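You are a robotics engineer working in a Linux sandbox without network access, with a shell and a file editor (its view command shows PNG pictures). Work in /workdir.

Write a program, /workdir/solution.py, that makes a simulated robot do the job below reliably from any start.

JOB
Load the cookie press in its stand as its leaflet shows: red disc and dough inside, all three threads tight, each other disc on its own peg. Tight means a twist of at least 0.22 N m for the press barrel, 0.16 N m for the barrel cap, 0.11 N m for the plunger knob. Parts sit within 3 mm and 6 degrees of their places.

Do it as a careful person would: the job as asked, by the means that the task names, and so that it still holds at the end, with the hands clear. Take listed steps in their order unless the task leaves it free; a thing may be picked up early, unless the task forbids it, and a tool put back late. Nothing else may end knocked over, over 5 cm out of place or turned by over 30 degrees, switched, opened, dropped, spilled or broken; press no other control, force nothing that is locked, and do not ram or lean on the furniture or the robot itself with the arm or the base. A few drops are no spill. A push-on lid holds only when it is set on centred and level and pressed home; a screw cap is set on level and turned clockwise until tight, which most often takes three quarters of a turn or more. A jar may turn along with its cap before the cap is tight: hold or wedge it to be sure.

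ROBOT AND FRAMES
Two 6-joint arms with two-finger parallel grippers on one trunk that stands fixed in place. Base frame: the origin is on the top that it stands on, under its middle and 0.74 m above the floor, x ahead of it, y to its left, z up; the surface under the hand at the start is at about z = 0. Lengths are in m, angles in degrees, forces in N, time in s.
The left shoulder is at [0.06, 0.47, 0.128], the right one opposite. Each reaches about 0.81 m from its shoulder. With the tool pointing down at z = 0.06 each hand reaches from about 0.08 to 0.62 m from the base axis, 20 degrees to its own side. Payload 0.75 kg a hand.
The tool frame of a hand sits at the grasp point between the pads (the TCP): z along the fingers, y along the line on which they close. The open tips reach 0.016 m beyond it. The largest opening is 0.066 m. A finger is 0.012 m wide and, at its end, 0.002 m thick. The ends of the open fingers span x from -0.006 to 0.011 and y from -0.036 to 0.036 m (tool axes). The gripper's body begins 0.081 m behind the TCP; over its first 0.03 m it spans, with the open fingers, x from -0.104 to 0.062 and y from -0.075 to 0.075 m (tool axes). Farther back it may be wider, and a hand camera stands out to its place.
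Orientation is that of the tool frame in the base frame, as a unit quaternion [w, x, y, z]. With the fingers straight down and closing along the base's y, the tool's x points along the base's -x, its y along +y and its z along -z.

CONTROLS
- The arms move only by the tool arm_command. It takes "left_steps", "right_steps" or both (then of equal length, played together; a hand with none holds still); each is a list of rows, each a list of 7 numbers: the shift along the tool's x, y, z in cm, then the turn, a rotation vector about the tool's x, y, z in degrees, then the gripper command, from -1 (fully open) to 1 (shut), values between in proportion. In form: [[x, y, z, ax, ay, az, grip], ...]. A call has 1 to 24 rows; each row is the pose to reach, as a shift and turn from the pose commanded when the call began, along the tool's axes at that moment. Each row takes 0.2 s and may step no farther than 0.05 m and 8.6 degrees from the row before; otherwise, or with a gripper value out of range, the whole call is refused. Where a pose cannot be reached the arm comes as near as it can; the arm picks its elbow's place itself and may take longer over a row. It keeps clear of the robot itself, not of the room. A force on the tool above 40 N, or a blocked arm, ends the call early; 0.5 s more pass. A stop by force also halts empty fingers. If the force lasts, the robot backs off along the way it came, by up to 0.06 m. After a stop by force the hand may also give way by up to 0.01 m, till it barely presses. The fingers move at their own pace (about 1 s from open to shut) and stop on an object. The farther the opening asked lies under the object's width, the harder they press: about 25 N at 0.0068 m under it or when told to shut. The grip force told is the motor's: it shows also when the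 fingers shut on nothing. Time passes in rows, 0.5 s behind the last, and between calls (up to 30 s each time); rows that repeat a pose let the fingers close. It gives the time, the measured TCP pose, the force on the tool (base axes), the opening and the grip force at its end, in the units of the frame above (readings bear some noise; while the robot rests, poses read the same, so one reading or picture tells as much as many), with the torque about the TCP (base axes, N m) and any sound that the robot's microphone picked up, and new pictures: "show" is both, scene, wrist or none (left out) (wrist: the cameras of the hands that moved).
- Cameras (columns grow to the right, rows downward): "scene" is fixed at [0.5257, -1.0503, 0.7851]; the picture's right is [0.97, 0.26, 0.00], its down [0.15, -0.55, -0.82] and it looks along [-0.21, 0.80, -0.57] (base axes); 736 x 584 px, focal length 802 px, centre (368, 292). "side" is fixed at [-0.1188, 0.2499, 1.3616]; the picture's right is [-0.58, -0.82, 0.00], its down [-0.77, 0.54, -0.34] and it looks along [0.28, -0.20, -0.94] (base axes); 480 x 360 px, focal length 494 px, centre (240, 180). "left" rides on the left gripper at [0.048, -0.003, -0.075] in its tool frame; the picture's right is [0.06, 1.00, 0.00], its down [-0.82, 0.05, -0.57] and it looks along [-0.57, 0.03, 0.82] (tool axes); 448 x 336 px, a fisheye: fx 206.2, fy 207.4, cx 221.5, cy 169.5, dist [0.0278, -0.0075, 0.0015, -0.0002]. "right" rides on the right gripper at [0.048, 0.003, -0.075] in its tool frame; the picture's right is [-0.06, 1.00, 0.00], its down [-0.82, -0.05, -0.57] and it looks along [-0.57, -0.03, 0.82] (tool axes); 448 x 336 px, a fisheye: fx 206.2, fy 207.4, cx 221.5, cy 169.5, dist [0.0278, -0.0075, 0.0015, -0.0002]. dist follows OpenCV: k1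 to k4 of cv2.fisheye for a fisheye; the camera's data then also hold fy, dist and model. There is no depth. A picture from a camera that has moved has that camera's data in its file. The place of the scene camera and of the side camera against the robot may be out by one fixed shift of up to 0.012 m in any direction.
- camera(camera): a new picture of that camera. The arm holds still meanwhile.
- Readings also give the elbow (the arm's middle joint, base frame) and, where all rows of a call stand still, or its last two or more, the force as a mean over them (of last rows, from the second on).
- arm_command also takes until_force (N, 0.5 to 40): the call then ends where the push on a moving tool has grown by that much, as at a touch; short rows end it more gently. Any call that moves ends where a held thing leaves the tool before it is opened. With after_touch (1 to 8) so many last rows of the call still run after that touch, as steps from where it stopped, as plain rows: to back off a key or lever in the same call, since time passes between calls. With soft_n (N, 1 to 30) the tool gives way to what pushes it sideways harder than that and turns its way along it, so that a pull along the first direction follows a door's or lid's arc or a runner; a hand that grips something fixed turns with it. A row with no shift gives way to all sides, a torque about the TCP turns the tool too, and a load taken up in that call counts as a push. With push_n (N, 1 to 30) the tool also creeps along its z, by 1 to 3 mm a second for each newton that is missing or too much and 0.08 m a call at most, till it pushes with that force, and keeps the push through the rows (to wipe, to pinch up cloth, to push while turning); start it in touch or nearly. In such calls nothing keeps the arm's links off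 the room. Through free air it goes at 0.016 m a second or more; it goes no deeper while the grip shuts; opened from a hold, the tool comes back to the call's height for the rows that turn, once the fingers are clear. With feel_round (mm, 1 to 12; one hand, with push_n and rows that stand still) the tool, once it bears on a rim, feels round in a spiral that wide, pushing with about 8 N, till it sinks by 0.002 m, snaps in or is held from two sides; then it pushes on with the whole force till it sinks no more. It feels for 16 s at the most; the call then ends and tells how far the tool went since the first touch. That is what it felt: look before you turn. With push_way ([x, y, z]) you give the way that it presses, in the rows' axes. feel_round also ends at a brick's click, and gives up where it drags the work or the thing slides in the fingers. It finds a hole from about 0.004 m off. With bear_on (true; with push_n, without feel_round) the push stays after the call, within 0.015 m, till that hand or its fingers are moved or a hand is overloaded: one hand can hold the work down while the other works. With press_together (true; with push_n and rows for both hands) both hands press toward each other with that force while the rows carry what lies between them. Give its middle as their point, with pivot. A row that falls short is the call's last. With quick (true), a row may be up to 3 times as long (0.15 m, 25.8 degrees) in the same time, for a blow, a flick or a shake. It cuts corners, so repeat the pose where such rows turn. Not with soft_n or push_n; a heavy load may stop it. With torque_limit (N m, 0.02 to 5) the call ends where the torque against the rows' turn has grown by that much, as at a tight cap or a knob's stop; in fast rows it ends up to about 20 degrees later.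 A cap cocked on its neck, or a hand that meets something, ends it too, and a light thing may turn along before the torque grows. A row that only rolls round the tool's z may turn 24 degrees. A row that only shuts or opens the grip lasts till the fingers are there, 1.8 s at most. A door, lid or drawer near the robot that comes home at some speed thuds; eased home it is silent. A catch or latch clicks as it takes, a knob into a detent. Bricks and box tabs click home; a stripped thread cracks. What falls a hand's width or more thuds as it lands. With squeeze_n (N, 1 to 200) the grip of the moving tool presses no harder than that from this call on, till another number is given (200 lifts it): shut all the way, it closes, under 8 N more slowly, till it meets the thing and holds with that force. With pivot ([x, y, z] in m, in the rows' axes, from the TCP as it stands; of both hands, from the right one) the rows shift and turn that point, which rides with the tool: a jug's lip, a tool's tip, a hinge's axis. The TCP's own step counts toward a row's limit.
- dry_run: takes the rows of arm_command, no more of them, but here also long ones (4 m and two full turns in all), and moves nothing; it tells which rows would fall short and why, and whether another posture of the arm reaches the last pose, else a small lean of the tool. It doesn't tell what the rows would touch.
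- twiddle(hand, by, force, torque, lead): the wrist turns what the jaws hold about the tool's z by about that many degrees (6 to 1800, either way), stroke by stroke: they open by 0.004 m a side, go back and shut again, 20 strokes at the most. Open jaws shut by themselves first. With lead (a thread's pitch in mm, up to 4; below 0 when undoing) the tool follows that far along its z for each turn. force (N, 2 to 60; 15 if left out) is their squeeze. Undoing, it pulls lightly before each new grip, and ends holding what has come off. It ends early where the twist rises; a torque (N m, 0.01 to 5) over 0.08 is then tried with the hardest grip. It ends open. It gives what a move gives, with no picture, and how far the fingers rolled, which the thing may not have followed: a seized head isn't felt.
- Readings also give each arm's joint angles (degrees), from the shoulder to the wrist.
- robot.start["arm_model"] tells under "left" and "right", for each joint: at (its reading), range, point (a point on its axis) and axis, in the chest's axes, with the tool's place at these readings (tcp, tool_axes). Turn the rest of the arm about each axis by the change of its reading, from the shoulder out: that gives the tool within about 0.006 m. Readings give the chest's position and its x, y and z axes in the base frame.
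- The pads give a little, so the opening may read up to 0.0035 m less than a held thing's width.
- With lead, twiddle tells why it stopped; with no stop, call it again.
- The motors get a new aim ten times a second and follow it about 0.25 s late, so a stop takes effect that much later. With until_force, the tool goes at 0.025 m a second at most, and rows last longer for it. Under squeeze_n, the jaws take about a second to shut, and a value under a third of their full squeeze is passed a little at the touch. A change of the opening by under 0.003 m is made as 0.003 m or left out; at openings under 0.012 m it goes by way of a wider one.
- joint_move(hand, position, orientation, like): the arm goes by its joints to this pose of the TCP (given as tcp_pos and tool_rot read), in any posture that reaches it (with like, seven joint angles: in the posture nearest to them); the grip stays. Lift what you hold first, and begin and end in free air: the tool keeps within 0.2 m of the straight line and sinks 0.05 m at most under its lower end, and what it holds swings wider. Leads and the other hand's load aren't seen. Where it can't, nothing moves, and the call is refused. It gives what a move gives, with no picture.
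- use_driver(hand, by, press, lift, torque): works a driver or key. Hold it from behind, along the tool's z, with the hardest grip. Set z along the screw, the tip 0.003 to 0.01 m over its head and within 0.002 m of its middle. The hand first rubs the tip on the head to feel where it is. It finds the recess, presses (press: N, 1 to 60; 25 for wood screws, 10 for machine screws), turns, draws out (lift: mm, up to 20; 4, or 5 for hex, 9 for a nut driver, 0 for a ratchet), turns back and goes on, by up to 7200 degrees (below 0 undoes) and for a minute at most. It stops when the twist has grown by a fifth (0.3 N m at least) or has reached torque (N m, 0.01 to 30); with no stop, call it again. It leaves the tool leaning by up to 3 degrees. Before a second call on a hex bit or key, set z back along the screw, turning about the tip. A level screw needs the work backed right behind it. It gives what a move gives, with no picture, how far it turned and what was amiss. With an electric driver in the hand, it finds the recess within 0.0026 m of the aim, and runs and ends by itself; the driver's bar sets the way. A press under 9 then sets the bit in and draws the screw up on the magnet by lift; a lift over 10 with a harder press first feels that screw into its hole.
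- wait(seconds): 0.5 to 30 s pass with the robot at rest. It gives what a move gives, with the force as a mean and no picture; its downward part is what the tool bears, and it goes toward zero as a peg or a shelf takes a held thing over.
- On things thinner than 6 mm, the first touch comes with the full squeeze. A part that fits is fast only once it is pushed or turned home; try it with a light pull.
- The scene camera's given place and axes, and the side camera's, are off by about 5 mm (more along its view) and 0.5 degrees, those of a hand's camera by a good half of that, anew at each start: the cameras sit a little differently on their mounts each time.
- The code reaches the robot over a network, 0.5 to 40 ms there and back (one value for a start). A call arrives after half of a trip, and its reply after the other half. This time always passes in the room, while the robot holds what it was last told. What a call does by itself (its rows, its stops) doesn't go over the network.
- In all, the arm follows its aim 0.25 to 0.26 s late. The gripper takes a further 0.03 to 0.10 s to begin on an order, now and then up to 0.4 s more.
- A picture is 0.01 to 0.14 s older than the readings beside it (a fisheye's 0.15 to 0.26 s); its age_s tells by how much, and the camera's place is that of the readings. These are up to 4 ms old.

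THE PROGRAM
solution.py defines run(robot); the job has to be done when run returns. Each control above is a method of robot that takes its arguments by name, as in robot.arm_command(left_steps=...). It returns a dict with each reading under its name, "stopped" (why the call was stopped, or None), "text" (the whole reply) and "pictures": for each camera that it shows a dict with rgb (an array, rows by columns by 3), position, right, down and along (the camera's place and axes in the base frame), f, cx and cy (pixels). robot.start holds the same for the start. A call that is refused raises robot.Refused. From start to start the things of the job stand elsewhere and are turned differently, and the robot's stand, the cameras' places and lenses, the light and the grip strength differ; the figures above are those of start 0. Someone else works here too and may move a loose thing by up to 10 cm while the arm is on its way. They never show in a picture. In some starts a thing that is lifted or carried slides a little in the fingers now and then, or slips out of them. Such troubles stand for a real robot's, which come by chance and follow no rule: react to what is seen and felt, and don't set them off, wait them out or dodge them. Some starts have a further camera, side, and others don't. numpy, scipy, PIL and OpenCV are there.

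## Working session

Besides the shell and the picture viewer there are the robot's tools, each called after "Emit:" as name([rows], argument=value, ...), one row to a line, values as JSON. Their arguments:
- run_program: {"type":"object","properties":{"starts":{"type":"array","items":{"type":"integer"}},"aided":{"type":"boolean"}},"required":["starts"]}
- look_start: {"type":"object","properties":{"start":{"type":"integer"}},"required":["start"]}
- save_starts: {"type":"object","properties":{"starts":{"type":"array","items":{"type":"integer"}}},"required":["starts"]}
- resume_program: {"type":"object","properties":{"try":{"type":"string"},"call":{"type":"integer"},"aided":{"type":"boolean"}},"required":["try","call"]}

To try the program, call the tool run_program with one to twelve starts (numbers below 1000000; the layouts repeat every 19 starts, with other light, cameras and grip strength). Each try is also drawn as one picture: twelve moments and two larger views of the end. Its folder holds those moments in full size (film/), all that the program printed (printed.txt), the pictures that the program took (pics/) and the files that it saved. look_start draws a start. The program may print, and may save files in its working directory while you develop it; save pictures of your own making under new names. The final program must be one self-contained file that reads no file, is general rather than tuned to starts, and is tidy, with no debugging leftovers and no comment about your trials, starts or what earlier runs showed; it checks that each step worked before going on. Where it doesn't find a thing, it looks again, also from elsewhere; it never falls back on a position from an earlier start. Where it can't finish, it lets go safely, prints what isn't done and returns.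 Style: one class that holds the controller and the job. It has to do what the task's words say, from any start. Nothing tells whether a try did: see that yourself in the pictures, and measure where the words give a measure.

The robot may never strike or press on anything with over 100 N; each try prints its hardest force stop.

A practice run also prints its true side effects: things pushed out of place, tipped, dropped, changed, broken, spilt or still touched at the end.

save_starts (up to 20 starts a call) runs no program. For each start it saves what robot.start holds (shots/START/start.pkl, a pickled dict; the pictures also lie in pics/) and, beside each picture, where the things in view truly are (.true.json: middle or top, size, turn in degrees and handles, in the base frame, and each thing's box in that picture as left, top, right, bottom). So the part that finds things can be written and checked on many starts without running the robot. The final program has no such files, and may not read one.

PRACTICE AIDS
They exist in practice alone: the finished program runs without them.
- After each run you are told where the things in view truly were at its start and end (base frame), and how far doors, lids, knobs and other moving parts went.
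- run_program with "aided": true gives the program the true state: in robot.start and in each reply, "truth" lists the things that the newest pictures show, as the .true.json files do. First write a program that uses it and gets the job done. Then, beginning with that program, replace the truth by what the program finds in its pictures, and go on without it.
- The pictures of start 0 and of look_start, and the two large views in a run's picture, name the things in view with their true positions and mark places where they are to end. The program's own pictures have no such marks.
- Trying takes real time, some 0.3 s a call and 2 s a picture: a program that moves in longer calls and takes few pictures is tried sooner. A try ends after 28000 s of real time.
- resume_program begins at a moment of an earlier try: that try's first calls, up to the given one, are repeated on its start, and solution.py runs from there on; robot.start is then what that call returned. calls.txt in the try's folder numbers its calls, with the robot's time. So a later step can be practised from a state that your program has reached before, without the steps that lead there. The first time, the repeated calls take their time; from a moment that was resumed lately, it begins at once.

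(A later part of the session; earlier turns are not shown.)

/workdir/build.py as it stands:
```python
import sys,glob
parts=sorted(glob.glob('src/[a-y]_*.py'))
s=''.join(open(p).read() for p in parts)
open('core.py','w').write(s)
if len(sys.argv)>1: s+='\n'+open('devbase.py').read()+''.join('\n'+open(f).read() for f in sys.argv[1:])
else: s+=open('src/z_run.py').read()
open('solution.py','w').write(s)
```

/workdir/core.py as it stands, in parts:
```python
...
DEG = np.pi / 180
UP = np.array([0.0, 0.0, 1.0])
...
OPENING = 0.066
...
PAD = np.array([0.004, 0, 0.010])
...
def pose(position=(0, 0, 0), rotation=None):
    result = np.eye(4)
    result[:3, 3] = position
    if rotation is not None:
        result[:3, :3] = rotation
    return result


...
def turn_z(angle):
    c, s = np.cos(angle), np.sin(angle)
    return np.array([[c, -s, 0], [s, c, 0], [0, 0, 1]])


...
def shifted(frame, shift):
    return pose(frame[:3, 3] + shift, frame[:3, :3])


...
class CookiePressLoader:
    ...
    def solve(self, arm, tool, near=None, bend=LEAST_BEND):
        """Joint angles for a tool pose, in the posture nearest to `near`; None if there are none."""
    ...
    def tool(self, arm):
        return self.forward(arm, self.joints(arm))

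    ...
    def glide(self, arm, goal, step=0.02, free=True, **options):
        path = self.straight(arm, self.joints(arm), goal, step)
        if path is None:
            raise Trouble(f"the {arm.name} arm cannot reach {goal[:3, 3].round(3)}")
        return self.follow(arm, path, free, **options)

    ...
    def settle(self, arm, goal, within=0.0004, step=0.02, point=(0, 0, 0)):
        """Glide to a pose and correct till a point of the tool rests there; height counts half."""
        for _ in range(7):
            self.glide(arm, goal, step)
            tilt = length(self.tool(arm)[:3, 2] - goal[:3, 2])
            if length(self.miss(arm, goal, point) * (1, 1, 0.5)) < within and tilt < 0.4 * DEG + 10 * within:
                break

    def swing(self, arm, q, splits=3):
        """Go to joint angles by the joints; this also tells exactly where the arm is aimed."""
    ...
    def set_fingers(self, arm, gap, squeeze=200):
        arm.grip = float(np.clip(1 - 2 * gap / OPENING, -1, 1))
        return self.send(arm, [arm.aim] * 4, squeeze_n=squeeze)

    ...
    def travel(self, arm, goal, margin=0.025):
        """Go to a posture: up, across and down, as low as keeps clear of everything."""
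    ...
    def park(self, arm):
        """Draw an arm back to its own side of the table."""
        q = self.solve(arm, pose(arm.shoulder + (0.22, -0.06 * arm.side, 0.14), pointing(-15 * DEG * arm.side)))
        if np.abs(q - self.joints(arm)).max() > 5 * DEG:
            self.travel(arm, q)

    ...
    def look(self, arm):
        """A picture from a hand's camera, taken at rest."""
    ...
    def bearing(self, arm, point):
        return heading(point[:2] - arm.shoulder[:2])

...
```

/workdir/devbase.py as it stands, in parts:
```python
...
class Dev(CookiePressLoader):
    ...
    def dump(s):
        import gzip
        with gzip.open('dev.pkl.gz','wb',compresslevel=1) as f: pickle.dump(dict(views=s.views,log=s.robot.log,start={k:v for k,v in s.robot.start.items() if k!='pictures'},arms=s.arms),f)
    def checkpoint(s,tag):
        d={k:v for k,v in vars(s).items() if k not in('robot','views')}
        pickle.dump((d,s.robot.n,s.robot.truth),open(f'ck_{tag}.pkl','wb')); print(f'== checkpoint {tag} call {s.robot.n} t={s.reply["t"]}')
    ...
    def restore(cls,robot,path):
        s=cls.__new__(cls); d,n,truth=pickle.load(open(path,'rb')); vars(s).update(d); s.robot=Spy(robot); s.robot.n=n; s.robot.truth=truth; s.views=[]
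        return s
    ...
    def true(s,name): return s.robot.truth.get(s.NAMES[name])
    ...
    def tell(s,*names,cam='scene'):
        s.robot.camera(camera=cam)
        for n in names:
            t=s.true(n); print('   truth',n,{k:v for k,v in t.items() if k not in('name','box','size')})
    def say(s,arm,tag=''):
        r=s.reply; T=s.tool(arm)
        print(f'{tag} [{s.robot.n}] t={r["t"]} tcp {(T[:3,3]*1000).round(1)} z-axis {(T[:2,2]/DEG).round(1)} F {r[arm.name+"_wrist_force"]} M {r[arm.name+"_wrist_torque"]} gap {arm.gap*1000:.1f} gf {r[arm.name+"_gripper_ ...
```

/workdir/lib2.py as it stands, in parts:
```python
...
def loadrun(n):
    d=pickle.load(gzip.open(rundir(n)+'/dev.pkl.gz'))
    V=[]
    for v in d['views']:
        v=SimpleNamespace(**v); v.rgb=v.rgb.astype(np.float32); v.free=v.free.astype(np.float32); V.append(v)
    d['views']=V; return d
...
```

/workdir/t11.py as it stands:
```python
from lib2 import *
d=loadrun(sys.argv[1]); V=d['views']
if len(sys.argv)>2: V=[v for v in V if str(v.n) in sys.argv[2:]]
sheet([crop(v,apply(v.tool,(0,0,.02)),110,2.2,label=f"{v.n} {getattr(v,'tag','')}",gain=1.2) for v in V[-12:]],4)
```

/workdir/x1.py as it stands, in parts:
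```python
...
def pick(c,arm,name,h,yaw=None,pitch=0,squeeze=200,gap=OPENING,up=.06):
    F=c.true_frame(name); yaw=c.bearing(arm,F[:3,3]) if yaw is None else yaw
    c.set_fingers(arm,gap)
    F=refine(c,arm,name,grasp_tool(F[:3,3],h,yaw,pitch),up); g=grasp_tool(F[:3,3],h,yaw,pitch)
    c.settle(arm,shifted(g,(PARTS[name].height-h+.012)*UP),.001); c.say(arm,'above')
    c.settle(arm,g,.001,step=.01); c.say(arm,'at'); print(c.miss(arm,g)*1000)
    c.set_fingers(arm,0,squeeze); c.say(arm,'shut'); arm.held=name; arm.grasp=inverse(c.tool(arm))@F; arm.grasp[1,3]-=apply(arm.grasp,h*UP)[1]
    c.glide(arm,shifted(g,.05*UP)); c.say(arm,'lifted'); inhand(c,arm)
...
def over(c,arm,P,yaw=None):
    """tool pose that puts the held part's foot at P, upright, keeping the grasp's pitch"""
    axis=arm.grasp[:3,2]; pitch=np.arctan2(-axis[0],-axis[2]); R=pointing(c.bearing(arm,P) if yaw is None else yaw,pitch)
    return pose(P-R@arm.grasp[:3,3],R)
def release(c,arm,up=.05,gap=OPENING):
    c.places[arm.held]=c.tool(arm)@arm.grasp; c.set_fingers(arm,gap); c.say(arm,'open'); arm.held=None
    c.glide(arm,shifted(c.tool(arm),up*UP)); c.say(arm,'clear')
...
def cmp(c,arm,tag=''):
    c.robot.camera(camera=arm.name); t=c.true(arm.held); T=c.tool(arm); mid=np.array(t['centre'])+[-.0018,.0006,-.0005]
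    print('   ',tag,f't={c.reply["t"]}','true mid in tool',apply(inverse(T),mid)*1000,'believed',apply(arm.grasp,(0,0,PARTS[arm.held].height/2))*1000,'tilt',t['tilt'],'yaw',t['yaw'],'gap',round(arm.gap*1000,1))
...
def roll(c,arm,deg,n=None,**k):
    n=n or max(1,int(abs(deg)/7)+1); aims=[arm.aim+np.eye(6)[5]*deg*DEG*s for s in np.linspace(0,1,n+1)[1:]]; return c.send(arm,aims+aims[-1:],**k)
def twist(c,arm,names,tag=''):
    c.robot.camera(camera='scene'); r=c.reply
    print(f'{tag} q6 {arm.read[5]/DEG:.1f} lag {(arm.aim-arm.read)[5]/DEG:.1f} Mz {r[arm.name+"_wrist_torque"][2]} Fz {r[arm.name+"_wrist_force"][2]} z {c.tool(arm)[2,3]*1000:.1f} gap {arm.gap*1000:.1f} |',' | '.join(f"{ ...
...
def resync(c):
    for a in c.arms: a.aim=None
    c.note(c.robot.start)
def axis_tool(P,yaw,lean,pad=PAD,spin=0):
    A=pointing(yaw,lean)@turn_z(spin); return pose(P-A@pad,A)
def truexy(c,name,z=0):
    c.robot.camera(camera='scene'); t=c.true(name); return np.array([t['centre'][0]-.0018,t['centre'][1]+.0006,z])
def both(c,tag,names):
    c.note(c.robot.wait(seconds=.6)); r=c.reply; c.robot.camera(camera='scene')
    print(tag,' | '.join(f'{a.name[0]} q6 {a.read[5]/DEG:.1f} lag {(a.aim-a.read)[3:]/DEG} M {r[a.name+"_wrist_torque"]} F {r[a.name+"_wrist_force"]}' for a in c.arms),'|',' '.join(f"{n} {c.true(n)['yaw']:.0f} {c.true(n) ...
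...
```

```bash
cd /workdir && head -34 runs/029_start0/printed.txt | cut -c1-200; python3 t11.py 29
```

```text
 [432] t=438.5 tcp [268.3 -79.4 173. ] z-axis [  9. -23.] F [0.2, 0.3, -0.5] M [0.07, 0.06, -0.01] gap 10.9 gf 25.1 stop None
open [433] t=440.2 tcp [268.3 -79.4 172.6] z-axis [  9. -23.] F [-0.6, 0.9, 1.1] M [0.03, 0.01, 0.01] gap 39.9 gf 0.0 stop None
clear [434] t=441.5 tcp [267.8 -78.8 224.5] z-axis [  9.  -23.2] F [-1.3, 3.6, -1.7] M [-0.08, -0.07, 0.0] gap 39.9 gf 0.0 stop None
   truth plunger {'centre': [0.271, -0.08, 0.136], 'yaw': 77.0, 'tilt': 0, 'foot_top_z': [0.091, 0.181]}
   truth dough {'centre': [0.271, -0.082, 0.061], 'yaw': -97.0, 'tilt': 0, 'foot_top_z': [0.031, 0.091]}
cap seen [-1.78  1.24 -1.27] 1.0
above [443] t=450.3 tcp [257.1 123.8  38.4] z-axis [ 12.1 -20.6] F [-0.9, 0.8, 1.2] M [0.04, 0.06, 0.05] gap 65.8 gf 0.0 stop None
at [450] t=456.9 tcp [258.7 124.2  19.9] z-axis [ 12.3 -21. ] F [2.1, -1.7, -0.1] M [0.07, 0.05, 0.04] gap 65.8 gf 0.1 stop None
[0.83 0.48 0.95]
shut [451] t=458.8 tcp [258.2 124.   20.3] z-axis [ 12.3 -21.2] F [0.8, -2.7, -0.5] M [0.0, 0.06, 0.03] gap 60.1 gf 24.6 stop None
lifted [452] t=460.1 tcp [257.6 124.6  67.9] z-axis [ 12.2 -21. ] F [0.1, 0.2, -2.1] M [-0.08, -0.01, 0.01] gap 60.1 gf 24.9 stop None
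in hand [ 0.41 -0.39 -0.  ] tool-frame foot [ 8.35  0.61 18.59] was [ 8.4   0.01 19.29] 1.0 69
   true foot [260.  124.   48.5] believed [257.91 123.93  47.35] tilt 0
     t=472.0 true mid in tool [4.96 1.12 9.41] believed [ 4.77  0.   11.6 ] tilt 0 yaw 166.0 gap 60.1
== checkpoint cap call 469 t=473.0
     t=478.4 true mid in tool [ 4.99  0.29 10.19] believed [ 4.77  0.   11.6 ] tilt 0 yaw 166.0 gap 60.1
   truth plunger {'centre': [0.271, -0.079, 0.136], 'yaw': 77.0, 'tilt': 0, 'foot_top_z': [0.091, 0.181]}
   truth cap {'centre': [0.271, -0.079, 0.15], 'yaw': 166.0, 'tilt': 0, 'foot_top_z': [0.142, 0.159]}
== checkpoint cap2 call 479 t=479.5
     [-0.66  0.12 -4.1 ] tilt [-0.26  0.07] [0.2, -0.9, 1.4]
     [-0.87  0.27 -6.09] tilt [-0.2  -0.08] [0.6, -1.3, 1.2]
     [-0.9  -0.15 -6.21] tilt [-0.11 -0.15] [-0.9, -0.2, 0.7]
     [ -0.2   -0.63 -10.12] tilt [-0.42  0.1 ] [0.4, 0.0, 7.5]
   truth plunger {'centre': [0.271, -0.079, 0.136], 'yaw': 77.0, 'tilt': 0, 'foot_top_z': [0.091, 0.181]}
   truth cap {'centre': [0.271, -0.08, 0.132], 'yaw': 166.0, 'tilt': 0, 'foot_top_z': [0.124, 0.141]}
   truth barrel {'centre': [0.271, -0.079, 0.081], 'yaw': -41.0, 'tilt': 0, 'foot_top_z': [0.031, 0.131]}
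open [488] t=489.5 tcp [268.5 -79.3 143.1] z-axis [  8.9 -23. ] F [0.0, -0.1, -0.3] M [-0.02, -0.04, 0.04] gap 66.0 gf 0.0 stop None
clear [489] t=491.4 tcp [268.9 -77.9 223.7] z-axis [  9.  -23.1] F [-1.1, 5.4, -1.7] M [-0.07, -0.02, 0.0] gap 66.0 gf 0.1 stop None
   truth plunger {'centre': [0.272, -0.078, 0.136], 'yaw': 77.0, 'tilt': 0, 'foot_top_z': [0.091, 0.181]}
   truth cap {'centre': [0.272, -0.079, 0.132], 'yaw': 166.0, 'tilt': 0, 'foot_top_z': [0.124, 0.141]}
== checkpoint capon call 491 t=493.2
shut q6 -143.8 lag -0.2 Mz 0.0 Fz 0.3 z 143.0 gap 60.6 | cap 166 0.124 t0 | barrel -40 0.031 t0 | plunger 77 0.091 t0
press q6 -143.8 lag -0.2 Mz -0.08 Fz 12.6 z 142.8 gap 60.6 | cap 167 0.124 t0 | barrel -40 0.031 t0 | plunger 77 0.091 t0
 q6 -96.5 lag 0.5 Mz 0.04 Fz 13.1 z 142.3 gap 60.6 | cap 120 0.123 t0 | barrel -41 0.031 t0 | plunger 77 0.091 t0
```

View /workdir/v/a.png

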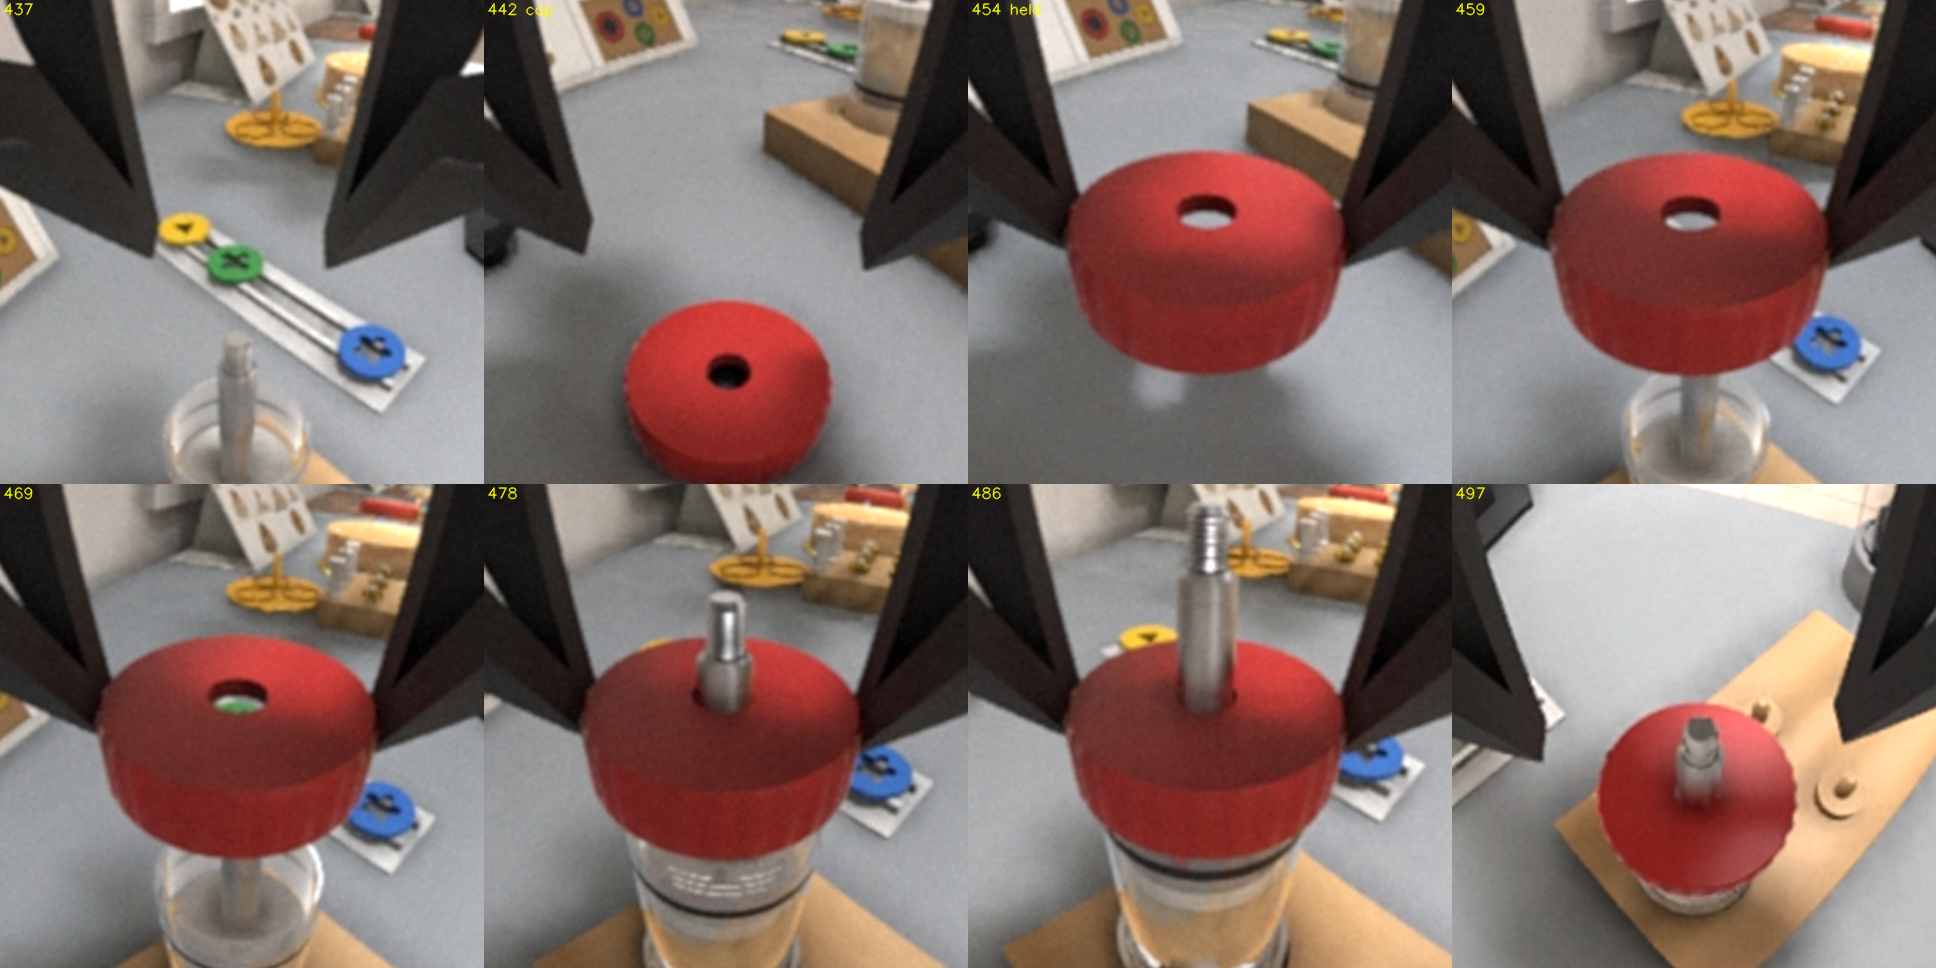

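```bash
cd /workdir && tail -1 runs/029_start0/calls.txt && cat >> x1.py <<'EOF'
def holdat(c,arm,P,dyaw,lean,gap=OPENING,pad=PAD):
    yaw=c.bearing(arm,P)+dyaw*DEG; h=axis_tool(P,yaw,lean*DEG,pad); back=-turn_z(yaw)[:,0]
    c.set_fingers(arm,gap)
    c.travel(arm,c.solve(arm,shifted(h,.07*back+.02*UP))); c.look(arm); c.settle(arm,shifted(h,.04*back),.001); c.settle(arm,h,.0008,step=.008); c.say(arm,'at'); c.look(arm)
    c.set_fingers(arm,0); c.say(arm,'shut'); return h,back
EOF
cat > e4.py <<'EOF'
def run(robot):
    c=Dev.restore(robot,'/workdir/runs/029_start0/ck_capon.pkl'); L,R=c.arms; c.robot.n=547; resync(c)
    try:
        N=['cap','barrel']; W=truexy(c,'barrel'); c.places['cap']=pose(W+.119*UP); c.places['plunger']=pose(W+.091*UP); c.places.pop('plunger')
        g=axis_tool(W+.127*UP,c.bearing(R,W),0,np.array([.001,0,.01]))
        c.glide(R,shifted(c.tool(R),.04*UP)); c.swing(R,c.solve(R,shifted(g,.07*UP))); c.glide(R,shifted(g,.025*UP))
        h,back=holdat(c,L,W+.085*UP,-15,78)
        c.settle(R,g,.0008,step=.01); c.set_fingers(R,0); both(c,'held',N)
        for k in range(1,7): roll(c,R,2); both(c,f'{2*k}',N)
        roll(c,R,-4); c.set_fingers(R,OPENING); c.glide(R,shifted(g,.08*UP)); c.set_fingers(L,OPENING); c.glide(L,shifted(h,.07*back+.02*UP)); c.park(R); both(c,'clear',N)
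        c.places['plunger']=pose(W+.091*UP)
        pick(c,L,'knob',.021,pitch=25*DEG,gap=.056)
        P=truexy(c,'plunger'); g=over(c,L,P+.181*UP); c.travel(L,c.solve(L,shifted(g,.025*UP))); c.look(L); c.settle(L,shifted(g,.004*UP),point=L.grasp[:3,3]); cmp(c,L); c.look(L); c.checkpoint('knob')
        c.glide(L,shifted(g,-.009*UP),step=.004,free=False); c.say(L); c.look(L); c.tell('knob','plunger')
        release(c,L,gap=.056); c.look(L); c.tell('knob','plunger'); c.checkpoint('knobon')
    except Exception: traceback.print_exc(file=sys.stdout)
    c.dump()
EOF
python3 build.py x1.py e4.py
```

```text
547 563.8 s camera
```

Emit:
resume_program(try="029_start0", call=547, aided=true)

```text
start 0: the program ran to its end; ended at 650 s after 93 calls; force stops 0; side effects: none; picture: runs/030_start0/film.png
truly, at the start (base frame, m): press stand middle [0.207, -0.053, 0.028], turned 155.0 degrees; nose ring middle [0.43, 0.34, 0.01], turned -38.0 degrees; blue disc middle [0.234, -0.242, 0.016], turned -112.0 degrees; red disc middle [0.302, -0.269, 0.016], turned -112.0 degrees; green disc middle [0.371, -0.297, 0.016], turned -112.0 degrees; yellow disc middle [0.44, -0.324, 0.016], turned -112.0 degrees; chilled dough log middle [0.257, 0.248, 0.034], turned -75.0 degrees; press plunger middle [0.138, 0.116, 0.045], turned 68.0 degrees; press barrel middle [0.481, 0.205, 0.026], turned -3.0 degrees; barrel cap middle [0.26, 0.122, 0.009], turned 176.0 degrees; plunger knob middle [0.39, 0.127, 0.016], turned -73.0 degrees; white saucer middle [0.257, 0.248, 0.007], turned -75.0 degrees; ribbed drainer middle [0.337, -0.283, 0.007], turned -112.0 degrees; press leaflet middle [0.634, -0.03, 0.133], turned -90.0 degrees
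truly, at the end (base frame, m): press stand middle [0.209, -0.052, 0.028], turned 155.0 degrees; nose ring middle [0.271, -0.081, 0.032], turned -78.0 degrees; blue disc middle [0.234, -0.242, 0.016], turned -112.0 degrees; red disc middle [0.27, -0.08, 0.028], turned -96.0 degrees; green disc middle [0.371, -0.297, 0.016], turned -112.0 degrees; yellow disc middle [0.44, -0.324, 0.016], turned -112.0 degrees; chilled dough log middle [0.271, -0.082, 0.061], turned -141.0 degrees; press plunger middle [0.271, -0.081, 0.136], turned 33.0 degrees; press barrel middle [0.271, -0.081, 0.081], turned -86.0 degrees; barrel cap middle [0.271, -0.081, 0.128], turned -54.0 degrees; plunger knob middle [0.271, -0.081, 0.192], turned -97.0 degrees; sugar bee middle [0.305, -0.58, 0.038], turned 0.0 degrees; sugar bee middle [0.253, -0.58, 0.038], turned 0.0 degrees; cake pillar middle [0.357, -0.58, 0.05], turned -90.0 degrees; ribbed drainer middle [0.337, -0.283, 0.007], turned -112.0 degrees; sugar bee middle [0.305, -0.635, 0.038], turned 0.0 degrees

8 l q6 -20.8 lag [-0.24 -0.13  0.09] M [0.04, -0.02, -0.27] F [-0.8, 2.5, 1.8] | r q6 6.9 lag [ 0.25 -0.25  2.05] M [0.06, -0.06, 0.29] F [0.1, -3.6, -0.1] | cap -52 0.119 barrel -86 0.031
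10 l q6 -20.8 lag [-0.24 -0.13  0.09] M [-0.02, 0.0, -0.27] F [-0.5, 3.8, 1.6] | r q6 8.8 lag [ 0.17 -0.24  2.15] M [-0.01, -0.05, 0.32] F [0.5, -1.8, 0.0] | cap -53 0.119 barrel -86 0.031
12 l q6 -20.8 lag [-0.33 -0.13  0.09] M [0.01, -0.02, -0.18] F [-2.5, 3.3, 1.9] | r q6 11.4 lag [0.14 0.05 1.55] M [0.06, -0.03, 0.2] F [1.1, -1.3, -0.2] | cap -54 0.119 barrel -86 0.031
clear l q6 -20.4 lag [-0.7  -0.24  0.38] M [0.09, -0.02, 0.0] F [1.2, -1.9, -1.3] | r q6 1.5 lag [ 0.21  0.24 -0.02] M [0.05, -0.08, 0.0] F [2.6, 0.8, 1.0] | cap -54 0.119 barrel -86 0.031
knob seen [-1.61  0.17 -0.59] 0.91
above [610] t=625.5 tcp [387.6 128.3  53. ] z-axis [ 16.7 -17.3] F [1.0, 0.0, -1.8] M [0.07, 0.03, -0.04] gap 55.8 gf 0.0 stop None
at [611] t=626.8 tcp [388.  127.1  30. ] z-axis [ 16.8 -17.5] F [-1.2, -0.3, 0.8] M [0.06, 0.03, 0.02] gap 55.8 gf 0.0 stop None
[ 0.01 -0.49 -1.68]
shut [612] t=628.5 tcp [387.9 127.2  29.8] z-axis [ 16.8 -17.4] F [-0.9, -0.6, 2.6] M [0.01, -0.12, 0.01] gap 38.4 gf 24.5 stop None
lifted [613] t=629.8 tcp [387.3 127.4  81.1] z-axis [ 16.9 -17.6] F [0.2, -0.9, -2.1] M [-0.04, -0.08, 0.0] gap 38.4 gf 25.1 stop None
in hand [ 1.24 -1.43  0.  ] tool-frame foot [13.01  1.02 25.89] was [12.3   0.08 27.26] 0.84 30
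   true foot [389.  127.   51.5] believed [387.78 126.91  51.71] tilt 0
     t=642.9 true mid in tool [ 6.6   0.93 12.2 ] believed [ 5.75  0.02 13.21] tilt 0 yaw -97.0 gap 38.5
== checkpoint knob call 631 t=643.9
 [632] t=645.3 tcp [268.9 -80.1 205.3] z-axis [  8.6 -22.9] F [2.2, -5.5, 2.6] M [0.13, 0.03, -0.03] gap 38.5 gf 24.8 stop None
   truth knob {'centre': [0.271, -0.08, 0.192], 'yaw': -97.0, 'tilt': 1, 'foot_top_z': [0.176, 0.208]}
   truth plunger {'centre': [0.271, -0.081, 0.136], 'yaw': 33.0, 'tilt': 1, 'foot_top_z': [0.09, 0.181]}
open [636] t=648.0 tcp [269.  -80.1 204.8] z-axis [  8.7 -23.1] F [1.1, -2.1, -0.2] M [-0.06, -0.06, -0.01] gap 55.5 gf 0.1 stop None
clear [637] t=649.3 tcp [269.5 -79.9 253.7] z-axis [  8.7 -23.4] F [-2.8, 4.6, -3.0] M [-0.07, -0.07, 0.03] gap 55.5 gf 0.1 stop None
   truth knob {'centre': [0.271, -0.081, 0.192], 'yaw': -97.0, 'tilt': 0, 'foot_top_z': [0.177, 0.208]}
   truth plunger {'centre': [0.271, -0.081, 0.136], 'yaw': 33.0, 'tilt': 0, 'foot_top_z': [0.091, 0.181]}
== checkpoint knobon call 640 t=650.3
```

```bash
cd /workdir && head -12 runs/030_start0/printed.txt | cut -c1-230; python3 t11.py 30
```

```text
at [566] t=585.7 tcp [269.6 -70.   91. ] z-axis [  5.8 -55.8] F [-1.5, 2.8, 0.9] M [-0.04, 0.0, 0.01] gap 66.0 gf 0.1 stop None
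shut [569] t=588.3 tcp [268.5 -71.   90.7] z-axis [  5.7 -55.8] F [-2.2, 4.4, 1.5] M [0.0, -0.03, 0.01] gap 51.7 gf 24.5 stop None
held l q6 -20.9 lag [-0.23 -0.14  0.19] M [-0.06, -0.06, 0.0] F [-1.7, 3.3, 1.7] | r q6 1.1 lag [ 0.18 -0.11 -0.15] M [0.02, 0.13, 0.02] F [1.3, 0.0, -0.3] | cap -47 0.119 barrel -86 0.031
2 l q6 -20.9 lag [-0.23 -0.14  0.19] M [0.0, 0.08, -0.14] F [-1.0, 1.9, 1.9] | r q6 1.3 lag [ 0.16 -0.35  1.65] M [0.07, -0.1, 0.2] F [0.4, -2.0, -0.1] | cap -47 0.12 barrel -86 0.031
4 l q6 -20.9 lag [-0.24 -0.14  0.19] M [-0.05, 0.0, -0.22] F [-1.2, 4.5, 1.2] | r q6 3.2 lag [ 0.14 -0.14  1.75] M [-0.08, 0.07, 0.27] F [0.7, -1.7, 0.4] | cap -49 0.119 barrel -86 0.031
6 l q6 -20.9 lag [-0.24 -0.14  0.19] M [0.02, 0.07, -0.21] F [-1.8, 4.9, 2.7] | r q6 5.3 lag [0.26 0.01 1.65] M [-0.1, 0.1, 0.22] F [0.6, -0.6, -1.1] | cap -50 0.119 barrel -86 0.031
8 l q6 -20.8 lag [-0.24 -0.13  0.09] M [0.04, -0.02, -0.27] F [-0.8, 2.5, 1.8] | r q6 6.9 lag [ 0.25 -0.25  2.05] M [0.06, -0.06, 0.29] F [0.1, -3.6, -0.1] | cap -52 0.119 barrel -86 0.031
10 l q6 -20.8 lag [-0.24 -0.13  0.09] M [-0.02, 0.0, -0.27] F [-0.5, 3.8, 1.6] | r q6 8.8 lag [ 0.17 -0.24  2.15] M [-0.01, -0.05, 0.32] F [0.5, -1.8, 0.0] | cap -53 0.119 barrel -86 0.031
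12 l q6 -20.8 lag [-0.33 -0.13  0.09] M [0.01, -0.02, -0.18] F [-2.5, 3.3, 1.9] | r q6 11.4 lag [0.14 0.05 1.55] M [0.06, -0.03, 0.2] F [1.1, -1.3, -0.2] | cap -54 0.119 barrel -86 0.031
clear l q6 -20.4 lag [-0.7  -0.24  0.38] M [0.09, -0.02, 0.0] F [1.2, -1.9, -1.3] | r q6 1.5 lag [ 0.21  0.24 -0.02] M [0.05, -0.08, 0.0] F [2.6, 0.8, 1.0] | cap -54 0.119 barrel -86 0.031
knob seen [-1.61  0.17 -0.59] 0.91
above [610] t=625.5 tcp [387.6 128.3  53. ] z-axis [ 16.7 -17.3] F [1.0, 0.0, -1.8] M [0.07, 0.03, -0.04] gap 55.8 gf 0.0 stop None
```

View /workdir/v/a.png

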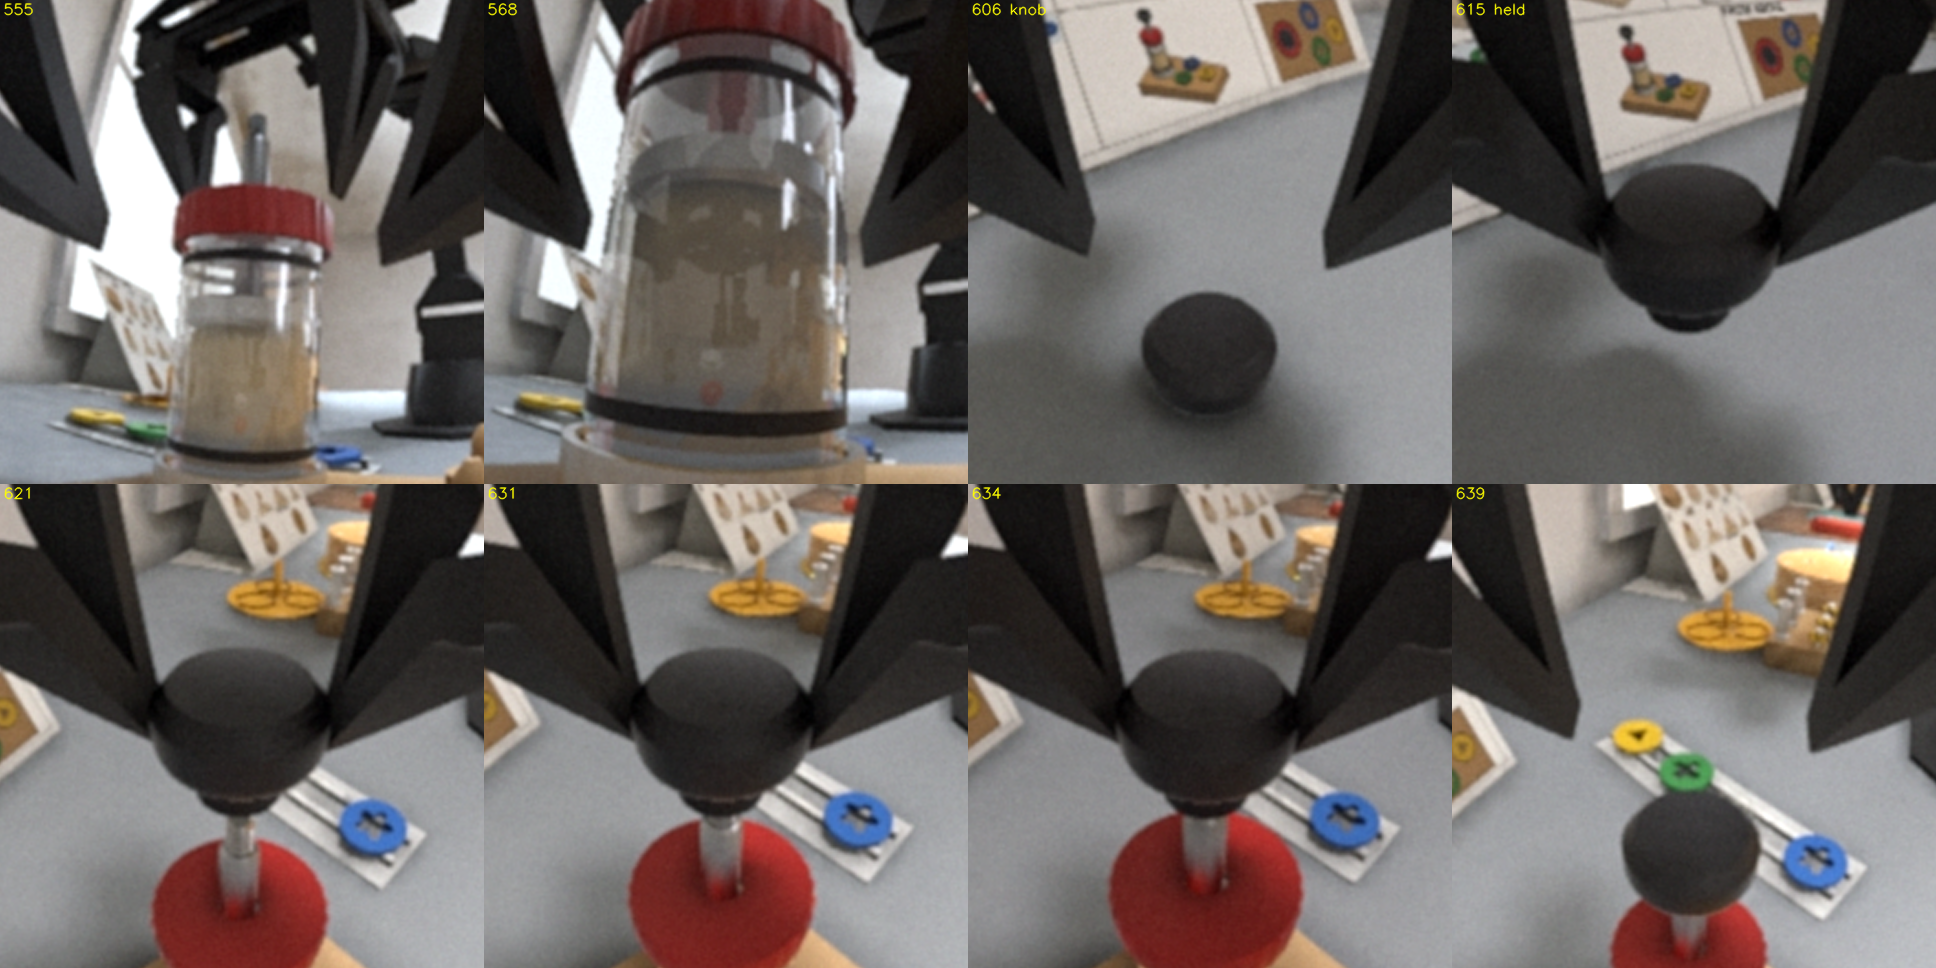

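```bash
cd /workdir && python3 - <<'EOF'
from lib2 import *
d=loadrun(30)
for n,name,k,o in d['log']:
    if 569<=n<=580: print(n,name,o.get('t'),o.get('right_finger_gap'),o.get('right_joint angles'))
print(d['log'][27][3]['text'])
print(d['log'][27][3].keys())
EOF
cat > e4.py <<'EOF'
def run(robot):
    c=Dev.restore(robot,'/workdir/runs/030_start0/ck_knobon.pkl'); L,R=c.arms
    try:
        N=['knob','plunger','cap']; P=truexy(c,'plunger'); c.places['knob']=pose(P+.177*UP); c.places.pop('plunger')
        h,back=holdat(c,L,P+.153*UP,-15,85,gap=.04)
        g=axis_tool(P+.198*UP,c.bearing(R,P),0,np.array([.001,0,.01]),-145*DEG); c.set_fingers(R,.056); c.travel(R,c.solve(R,shifted(g,.05*UP))); c.look(R)
        for k in range(3):
            g[2,3]=c.true('knob')['foot_top_z'][0]+.031
            c.settle(R,g,.0008,step=.01); c.set_fingers(R,0); twist(c,R,N,'shut')
            c.glide(R,shifted(g,-.002*UP),free=False)
            for j in range(8):
                roll(c,R,36); twist(c,R,N); 
                if (R.aim-R.read)[5]>1.3*DEG: break
            else:
                c.set_fingers(R,.056); roll(c,R,-288); continue
            break
        c.checkpoint('knobtight'); 
        for k in range(1,11): roll(c,R,2); both(c,f'{2*k} gap {L.gap}',N)
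    except Exception: traceback.print_exc(file=sys.stdout)
    c.dump()
EOF
python3 build.py x1.py e4.py
```

```text
569 arm_command 588.3 0.066 [62.5, 18.4, 0.0, 79.5, -2.0, 82.8, 1.3]
570 arm_command 589.4 0.066 [62.4, 18.4, 0.0, 83.1, -2.0, 77.9, 1.6]
571 arm_command 590.3 0.066 [62.3, 18.4, 0.0, 83.1, -2.0, 78.1, 1.4]
572 arm_command 591.2 0.066 [62.2, 18.4, 0.0, 82.6, -1.9, 78.7, 1.3]
573 arm_command 592.1 0.066 [62.3, 18.4, 0.0, 82.5, -1.8, 78.4, 1.0]
574 arm_command 593.6 0.0607 [62.5, 18.4, 0.0, 82.5, -1.9, 78.4, 1.1]
575 wait 594.7 0.0607 [62.5, 18.3, 0.0, 82.5, -1.9, 78.4, 1.1]
576 camera None None None
577 arm_command 595.7 0.0607 [62.5, 18.3, 0.0, 82.5, -1.9, 78.5, 1.2]
578 wait 596.8 0.0607 [62.5, 18.3, 0.0, 82.5, -1.9, 78.6, 1.3]
579 camera None None None
580 arm_command 597.7 0.0607 [62.4, 18.3, 0.0, 82.5, -1.9, 78.4, 3.1]
t: 594.7
left_tcp_pos: [0.2715, -0.071, 0.0935]
left_tool_rot: [0.475, 0.524, 0.571, -0.418]
left_wrist_force: [-1.7, 3.3, 1.7]
left_mean force: [-1.35, 3.19, 1.22]
left_wrist_torque: [-0.06, -0.06, 0.0]
left_finger_gap: 0.0517
left_gripper_force: 25.1
left_joint angles: [61.2, 29.3, 0.0, 109.8, -34.3, -41.9, 20.9]
left_elbow: [0.1561, 0.296, 0.3599]
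right_tcp_pos: [0.2733, -0.0753, 0.1377]
right_tool_rot: [0.015, -0.513, 0.858, -0.011]
right_wrist_force: [1.3, 0.0, -0.3]
right_mean force: [0.89, 0.33, -0.04]
right_wrist_torque: [0.02, 0.13, 0.02]
right_finger_gap: 0.0607
right_gripper_force: 25.0
right_joint angles: [62.5, 18.3, 0.0, 82.5, -1.9, 78.4, 1.1]
right_elbow: [0.1301, -0.3359, 0.3939]
chest position: [0.0, -0.0, 0.1281]
chest axes: [[1.0, 0.0, 0.0], [0.0, 1.0, 0.0], [0.0, 0.0, 1.0]]
dict_keys(['stopped', 'text', 't', 'left_tcp_pos', 'left_tool_rot', 'left_wrist_force', 'left_mean force', 'left_wrist_torque', 'left_finger_gap', 'left_gripper_force', 'left_joint angles', 'left_elbow', 'right_tcp_pos', 'right_tool_rot', 'right_wrist_force', 'right_mean force', 'right_wrist_torque', 'right_finger_gap', 'right_gripper_force', 'right_joint angles', 'right_elbow', 'chest position', 'chest axes'])
```

Emit:
resume_program(try="030_start0", call=640, aided=true)

```text
start 0: the program ran to its end; ended at 789 s after 122 calls; force stops 0; side effects: press plunger is still touched; picture: runs/031_start0/film.png
truly, at the start (base frame, m): press stand middle [0.207, -0.053, 0.028], turned 155.0 degrees; nose ring middle [0.43, 0.34, 0.01], turned -38.0 degrees; blue disc middle [0.234, -0.242, 0.016], turned -112.0 degrees; red disc middle [0.302, -0.269, 0.016], turned -112.0 degrees; green disc middle [0.371, -0.297, 0.016], turned -112.0 degrees; yellow disc middle [0.44, -0.324, 0.016], turned -112.0 degrees; chilled dough log middle [0.257, 0.248, 0.034], turned -75.0 degrees; press plunger middle [0.138, 0.116, 0.045], turned 68.0 degrees; press barrel middle [0.481, 0.205, 0.026], turned -3.0 degrees; barrel cap middle [0.26, 0.122, 0.009], turned 176.0 degrees; plunger knob middle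 [0.39, 0.127, 0.016], turned -73.0 degrees; white saucer middle [0.257, 0.248, 0.007], turned -75.0 degrees; ribbed drainer middle [0.337, -0.283, 0.007], turned -112.0 degrees; press leaflet middle [0.634, -0.03, 0.133], turned -90.0 degrees
truly, at the end (base frame, m): press stand middle [0.209, -0.052, 0.028], turned 155.0 degrees; nose ring middle [0.271, -0.081, 0.032], turned -75.0 degrees; blue disc middle [0.234, -0.242, 0.016], turned -112.0 degrees; green disc middle [0.371, -0.297, 0.016], turned -112.0 degrees; yellow disc middle [0.44, -0.324, 0.016], turned -112.0 degrees; chilled dough log middle [0.271, -0.083, 0.061], turned -138.0 degrees; press plunger middle [0.272, -0.081, 0.139], turned 28.0 degrees; press barrel middle [0.271, -0.081, 0.081], turned -83.0 degrees; barrel cap middle [0.271, -0.081, 0.128], turned -50.0 degrees; plunger knob middle [0.272, -0.081, 0.192], turned 119.0 degrees; ribbed drainer middle [0.337, -0.283, 0.007], turned -112.0 degrees; white saucer middle [0.257, 0.248, 0.007], turned -75.0 degrees; press leaflet middle [0.634, -0.03, 0.133], turned -90.0 degrees
| knob -169 0.177 t1 | plunger 28 0.094 t1 | cap -50 0.119 t1
 q6 108.4 lag 0.2 Mz 0.05 Fz 0.8 z 208.7 gap 38.5 | knob 155 0.177 t1 | plunger 28 0.094 t1 | cap -50 0.119 t0
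 q6 144.1 lag 0.5 Mz 0.05 Fz 0.2 z 208.7 gap 38.5 | knob 119 0.177 t0 | plunger 28 0.094 t0 | cap -50 0.119 t0
== checkpoint knobtight call 732 t=768.6
2 gap 0.0111 l q6 -23.1 lag [-0.37 -0.05  0.06] M [-0.07, 0.0, -0.03] F [-0.8, -0.1, -0.7] | r q6 -141.5 lag [0.17 0.08 0.11] M [-0.02, 0.04, -0.03] F [0.6, 1.5, 0.5] | knob 119 0.176 plunger 28 0.093 cap -50 0.119
4 gap 0.0111 l q6 -23.1 lag [-0.36 -0.06  0.06] M [-0.02, 0.03, -0.03] F [-1.0, -0.4, -2.0] | r q6 -139.4 lag [0.26 0.08 0.01] M [0.08, 0.0, 0.01] F [0.5, 0.3, -1.2] | knob 119 0.176 plunger 28 0.093 cap -50 0.119
6 gap 0.0111 l q6 -23.1 lag [-0.36 -0.06  0.06] M [-0.02, 0.0, -0.04] F [-1.0, 0.5, -2.3] | r q6 -137.4 lag [ 0.16 -0.21  0.01] M [-0.01, 0.03, 0.0] F [-0.4, -0.2, -0.2] | knob 119 0.176 plunger 28 0.093 cap -50 0.119
8 gap 0.0111 l q6 -23.1 lag [-0.36 -0.06  0.06] M [-0.04, -0.02, 0.0] F [0.7, -0.9, -1.2] | r q6 -135.6 lag [0.16 0.12 0.21] M [-0.05, 0.04, 0.02] F [0.8, 2.2, 1.0] | knob 119 0.176 plunger 28 0.093 cap -50 0.119
10 gap 0.0111 l q6 -23.1 lag [-0.36 -0.06  0.06] M [-0.04, 0.01, -0.01] F [-0.2, 0.4, -1.9] | r q6 -133.7 lag [0.17 0.11 0.31] M [-0.05, 0.01, -0.01] F [0.8, 0.8, 0.8] | knob 119 0.176 plunger 28 0.093 cap -50 0.119
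12 gap 0.0111 l q6 -23.1 lag [-0.36 -0.14  0.06] M [0.01, 0.0, -0.03] F [-0.2, -1.2, -2.1] | r q6 -131.7 lag [ 0.15 -0.02  0.31] M [-0.05, 0.05, 0.01] F [-0.2, 1.1, 0.3] | knob 119 0.176 plunger 28 0.093 cap -50 0.119
14 gap 0.0111 l q6 -23.1 lag [-0.36 -0.14  0.06] M [0.0, 0.01, -0.03] F [0.3, -1.2, -0.9] | r q6 -129.5 lag [ 0.16 -0.01  0.11] M [0.02, 0.01, -0.03] F [-0.4, -0.2, -1.1] | knob 119 0.176 plunger 28 0.093 cap -50 0.119
16 gap 0.0111 l q6 -23.1 lag [-0.36 -0.14  0.06] M [-0.01, -0.03, -0.05] F [-0.3, -0.1, -1.1] | r q6 -127.5 lag [ 0.25 -0.03  0.11] M [0.04, 0.0, 0.0] F [-0.8, -1.0, -0.5] | knob 119 0.176 plunger 28 0.094 cap -50 0.119
18 gap 0.0111 l q6 -23.1 lag [-0.36 -0.17  0.06] M [-0.01, 0.01, -0.01] F [-0.2, -0.1, -2.2] | r q6 -125.3 lag [ 0.26 -0.01 -0.09] M [-0.02, -0.01, 0.01] F [-0.4, -0.2, -0.2] | knob 119 0.176 plunger 28 0.094 cap -50 0.119
20 gap 0.0111 l q6 -23.1 lag [-0.36 -0.16  0.06] M [0.01, -0.01, 0.0] F [-0.3, -0.9, -1.5] | r q6 -123.5 lag [ 0.17 -0.32  0.11] M [0.05, -0.06, 0.0] F [-0.4, -1.8, -0.7] | knob 119 0.176 plunger 28 0.094 cap -50 0.119
```

```bash
cd /workdir && head -28 runs/031_start0/printed.txt | cut -c1-230
```

```text
at [653] t=664.7 tcp [268.5 -71.  158.4] z-axis [  5.8 -56.8] F [1.3, -2.2, -1.0] M [0.08, -0.05, 0.02] gap 40.5 gf 0.0 stop None
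shut [656] t=667.6 tcp [269.  -70.4 159.6] z-axis [  5.7 -56.8] F [0.2, -0.3, 0.1] M [-0.02, 0.06, 0.0] gap 11.1 gf 24.5 stop None
shut q6 -143.7 lag 0.0 Mz 0.03 Fz 0.9 z 209.3 gap 38.2 | knob -96 0.177 t1 | plunger 33 0.092 t1 | cap -54 0.119 t0
 q6 -107.8 lag 0.1 Mz 0.05 Fz 6.7 z 206.3 gap 38.2 | knob -132 0.174 t1 | plunger 32 0.089 t1 | cap -53 0.119 t0
 q6 -72.2 lag 0.5 Mz 0.02 Fz 8.4 z 206.2 gap 38.2 | knob -168 0.174 t1 | plunger 30 0.089 t1 | cap -53 0.119 t0
 q6 -35.7 lag 0.0 Mz 0.02 Fz 6.4 z 205.8 gap 38.2 | knob 156 0.174 t1 | plunger 29 0.089 t1 | cap -52 0.119 t0
 q6 0.1 lag 0.2 Mz 0.03 Fz 10.6 z 205.0 gap 38.2 | knob 120 0.173 t1 | plunger 29 0.088 t1 | cap -52 0.119 t0
 q6 36.2 lag 0.1 Mz 0.02 Fz 9.3 z 205.0 gap 38.2 | knob 84 0.173 t0 | plunger 28 0.088 t0 | cap -52 0.119 t0
 q6 71.7 lag 0.6 Mz 0.01 Fz 7.7 z 205.1 gap 38.2 | knob 48 0.174 t0 | plunger 28 0.089 t0 | cap -52 0.119 t0
 q6 108.2 lag 0.1 Mz 0.04 Fz 9.1 z 204.7 gap 38.2 | knob 11 0.173 t0 | plunger 28 0.088 t0 | cap -53 0.119 t0
 q6 143.9 lag 0.4 Mz 0.03 Fz 7.2 z 204.7 gap 38.2 | knob -24 0.173 t0 | plunger 28 0.089 t0 | cap -53 0.119 t0
shut q6 -143.8 lag 0.1 Mz 0.01 Fz 0.1 z 208.3 gap 38.4 | knob -24 0.177 t0 | plunger 28 0.092 t0 | cap -52 0.119 t0
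 q6 -108.3 lag 0.6 Mz 0.04 Fz 5.8 z 206.2 gap 38.4 | knob -60 0.175 t0 | plunger 28 0.09 t0 | cap -53 0.119 t0
 q6 -72.0 lag 0.3 Mz 0.04 Fz 7.4 z 205.9 gap 38.4 | knob -96 0.174 t0 | plunger 28 0.09 t0 | cap -53 0.119 t0
 q6 -36.1 lag 0.4 Mz 0.02 Fz 6.4 z 205.5 gap 38.4 | knob -132 0.174 t0 | plunger 28 0.09 t0 | cap -52 0.119 t0
 q6 -0.1 lag 0.4 Mz 0.02 Fz 6.5 z 205.5 gap 38.4 | knob -168 0.174 t0 | plunger 28 0.09 t0 | cap -51 0.119 t0
 q6 36.0 lag 0.3 Mz -0.02 Fz 5.9 z 204.7 gap 38.4 | knob 156 0.173 t0 | plunger 28 0.089 t0 | cap -51 0.119 t0
 q6 71.5 lag 0.8 Mz 0.01 Fz 6.2 z 204.6 gap 38.4 | knob 120 0.173 t0 | plunger 28 0.089 t0 | cap -51 0.119 t0
 q6 108.0 lag 0.3 Mz 0.05 Fz 7.3 z 203.9 gap 38.4 | knob 83 0.173 t0 | plunger 27 0.089 t0 | cap -51 0.119 t0
 q6 144.0 lag 0.3 Mz 0.04 Fz 6.9 z 203.9 gap 38.4 | knob 47 0.173 t0 | plunger 28 0.089 t0 | cap -50 0.119 t0
shut q6 -144.0 lag 0.3 Mz 0.0 Fz 0.0 z 208.0 gap 38.5 | knob 48 0.176 t0 | plunger 28 0.092 t0 | cap -50 0.119 t0
 q6 -107.9 lag 0.5 Mz 0.01 Fz 0.7 z 207.9 gap 38.5 | knob 12 0.176 t1 | plunger 28 0.092 t1 | cap -50 0.119 t0
 q6 -72.1 lag 0.7 Mz 0.0 Fz 0.4 z 208.4 gap 38.5 | knob -24 0.176 t1 | plunger 28 0.092 t1 | cap -50 0.119 t1
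 q6 -35.8 lag 0.4 Mz 0.02 Fz 0.5 z 208.5 gap 38.5 | knob -60 0.176 t1 | plunger 27 0.093 t1 | cap -50 0.119 t1
 q6 0.3 lag 0.3 Mz 0.03 Fz -0.7 z 208.7 gap 38.5 | knob -96 0.176 t1 | plunger 27 0.093 t1 | cap -50 0.119 t1
 q6 36.4 lag 0.2 Mz 0.02 Fz 0.7 z 208.5 gap 38.5 | knob -133 0.176 t1 | plunger 27 0.093 t1 | cap -50 0.119 t1
 q6 72.2 lag 0.4 Mz 0.02 Fz -0.2 z 208.8 gap 38.5 | knob -169 0.177 t1 | plunger 28 0.094 t1 | cap -50 0.119 t1
 q6 108.4 lag 0.2 Mz 0.05 Fz 0.8 z 208.7 gap 38.5 | knob 155 0.177 t1 | plunger 28 0.094 t1 | cap -50 0.119 t0
```

```bash
cd /workdir && tail -1 runs/031_start0/calls.txt; cat > e4.py <<'EOF'
def run(robot):
    c=Dev.restore(robot,'/workdir/runs/031_start0/ck_knobtight.pkl'); L,R=c.arms
    try:
        N=['knob','plunger']; P=truexy(c,'plunger')
        g=axis_tool(P+.198*UP,c.bearing(R,P),0,np.array([.001,0,.01]),-145*DEG)
        for k in range(6):
            g[2,3]=c.true('knob')['foot_top_z'][0]+.030
            c.settle(R,g,.0008,step=.01); c.set_fingers(R,0); twist(c,R,N,'shut')
            for j in range(12):
                roll(c,R,24)
                if j%4==3: twist(c,R,N); 
                if (R.aim-R.read)[5]>1.0*DEG: twist(c,R,N,'stop'); break
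            else:
                c.set_fingers(R,.056); roll(c,R,-288); continue
            break
        c.checkpoint('knobtight'); 
        for k in range(1,11): roll(c,R,2); both(c,f'{2*k} gap {L.gap}',N)
    except Exception: traceback.print_exc(file=sys.stdout)
    c.dump()
EOF
python3 build.py x1.py e4.py
```

```text
762 789.0 s camera
```

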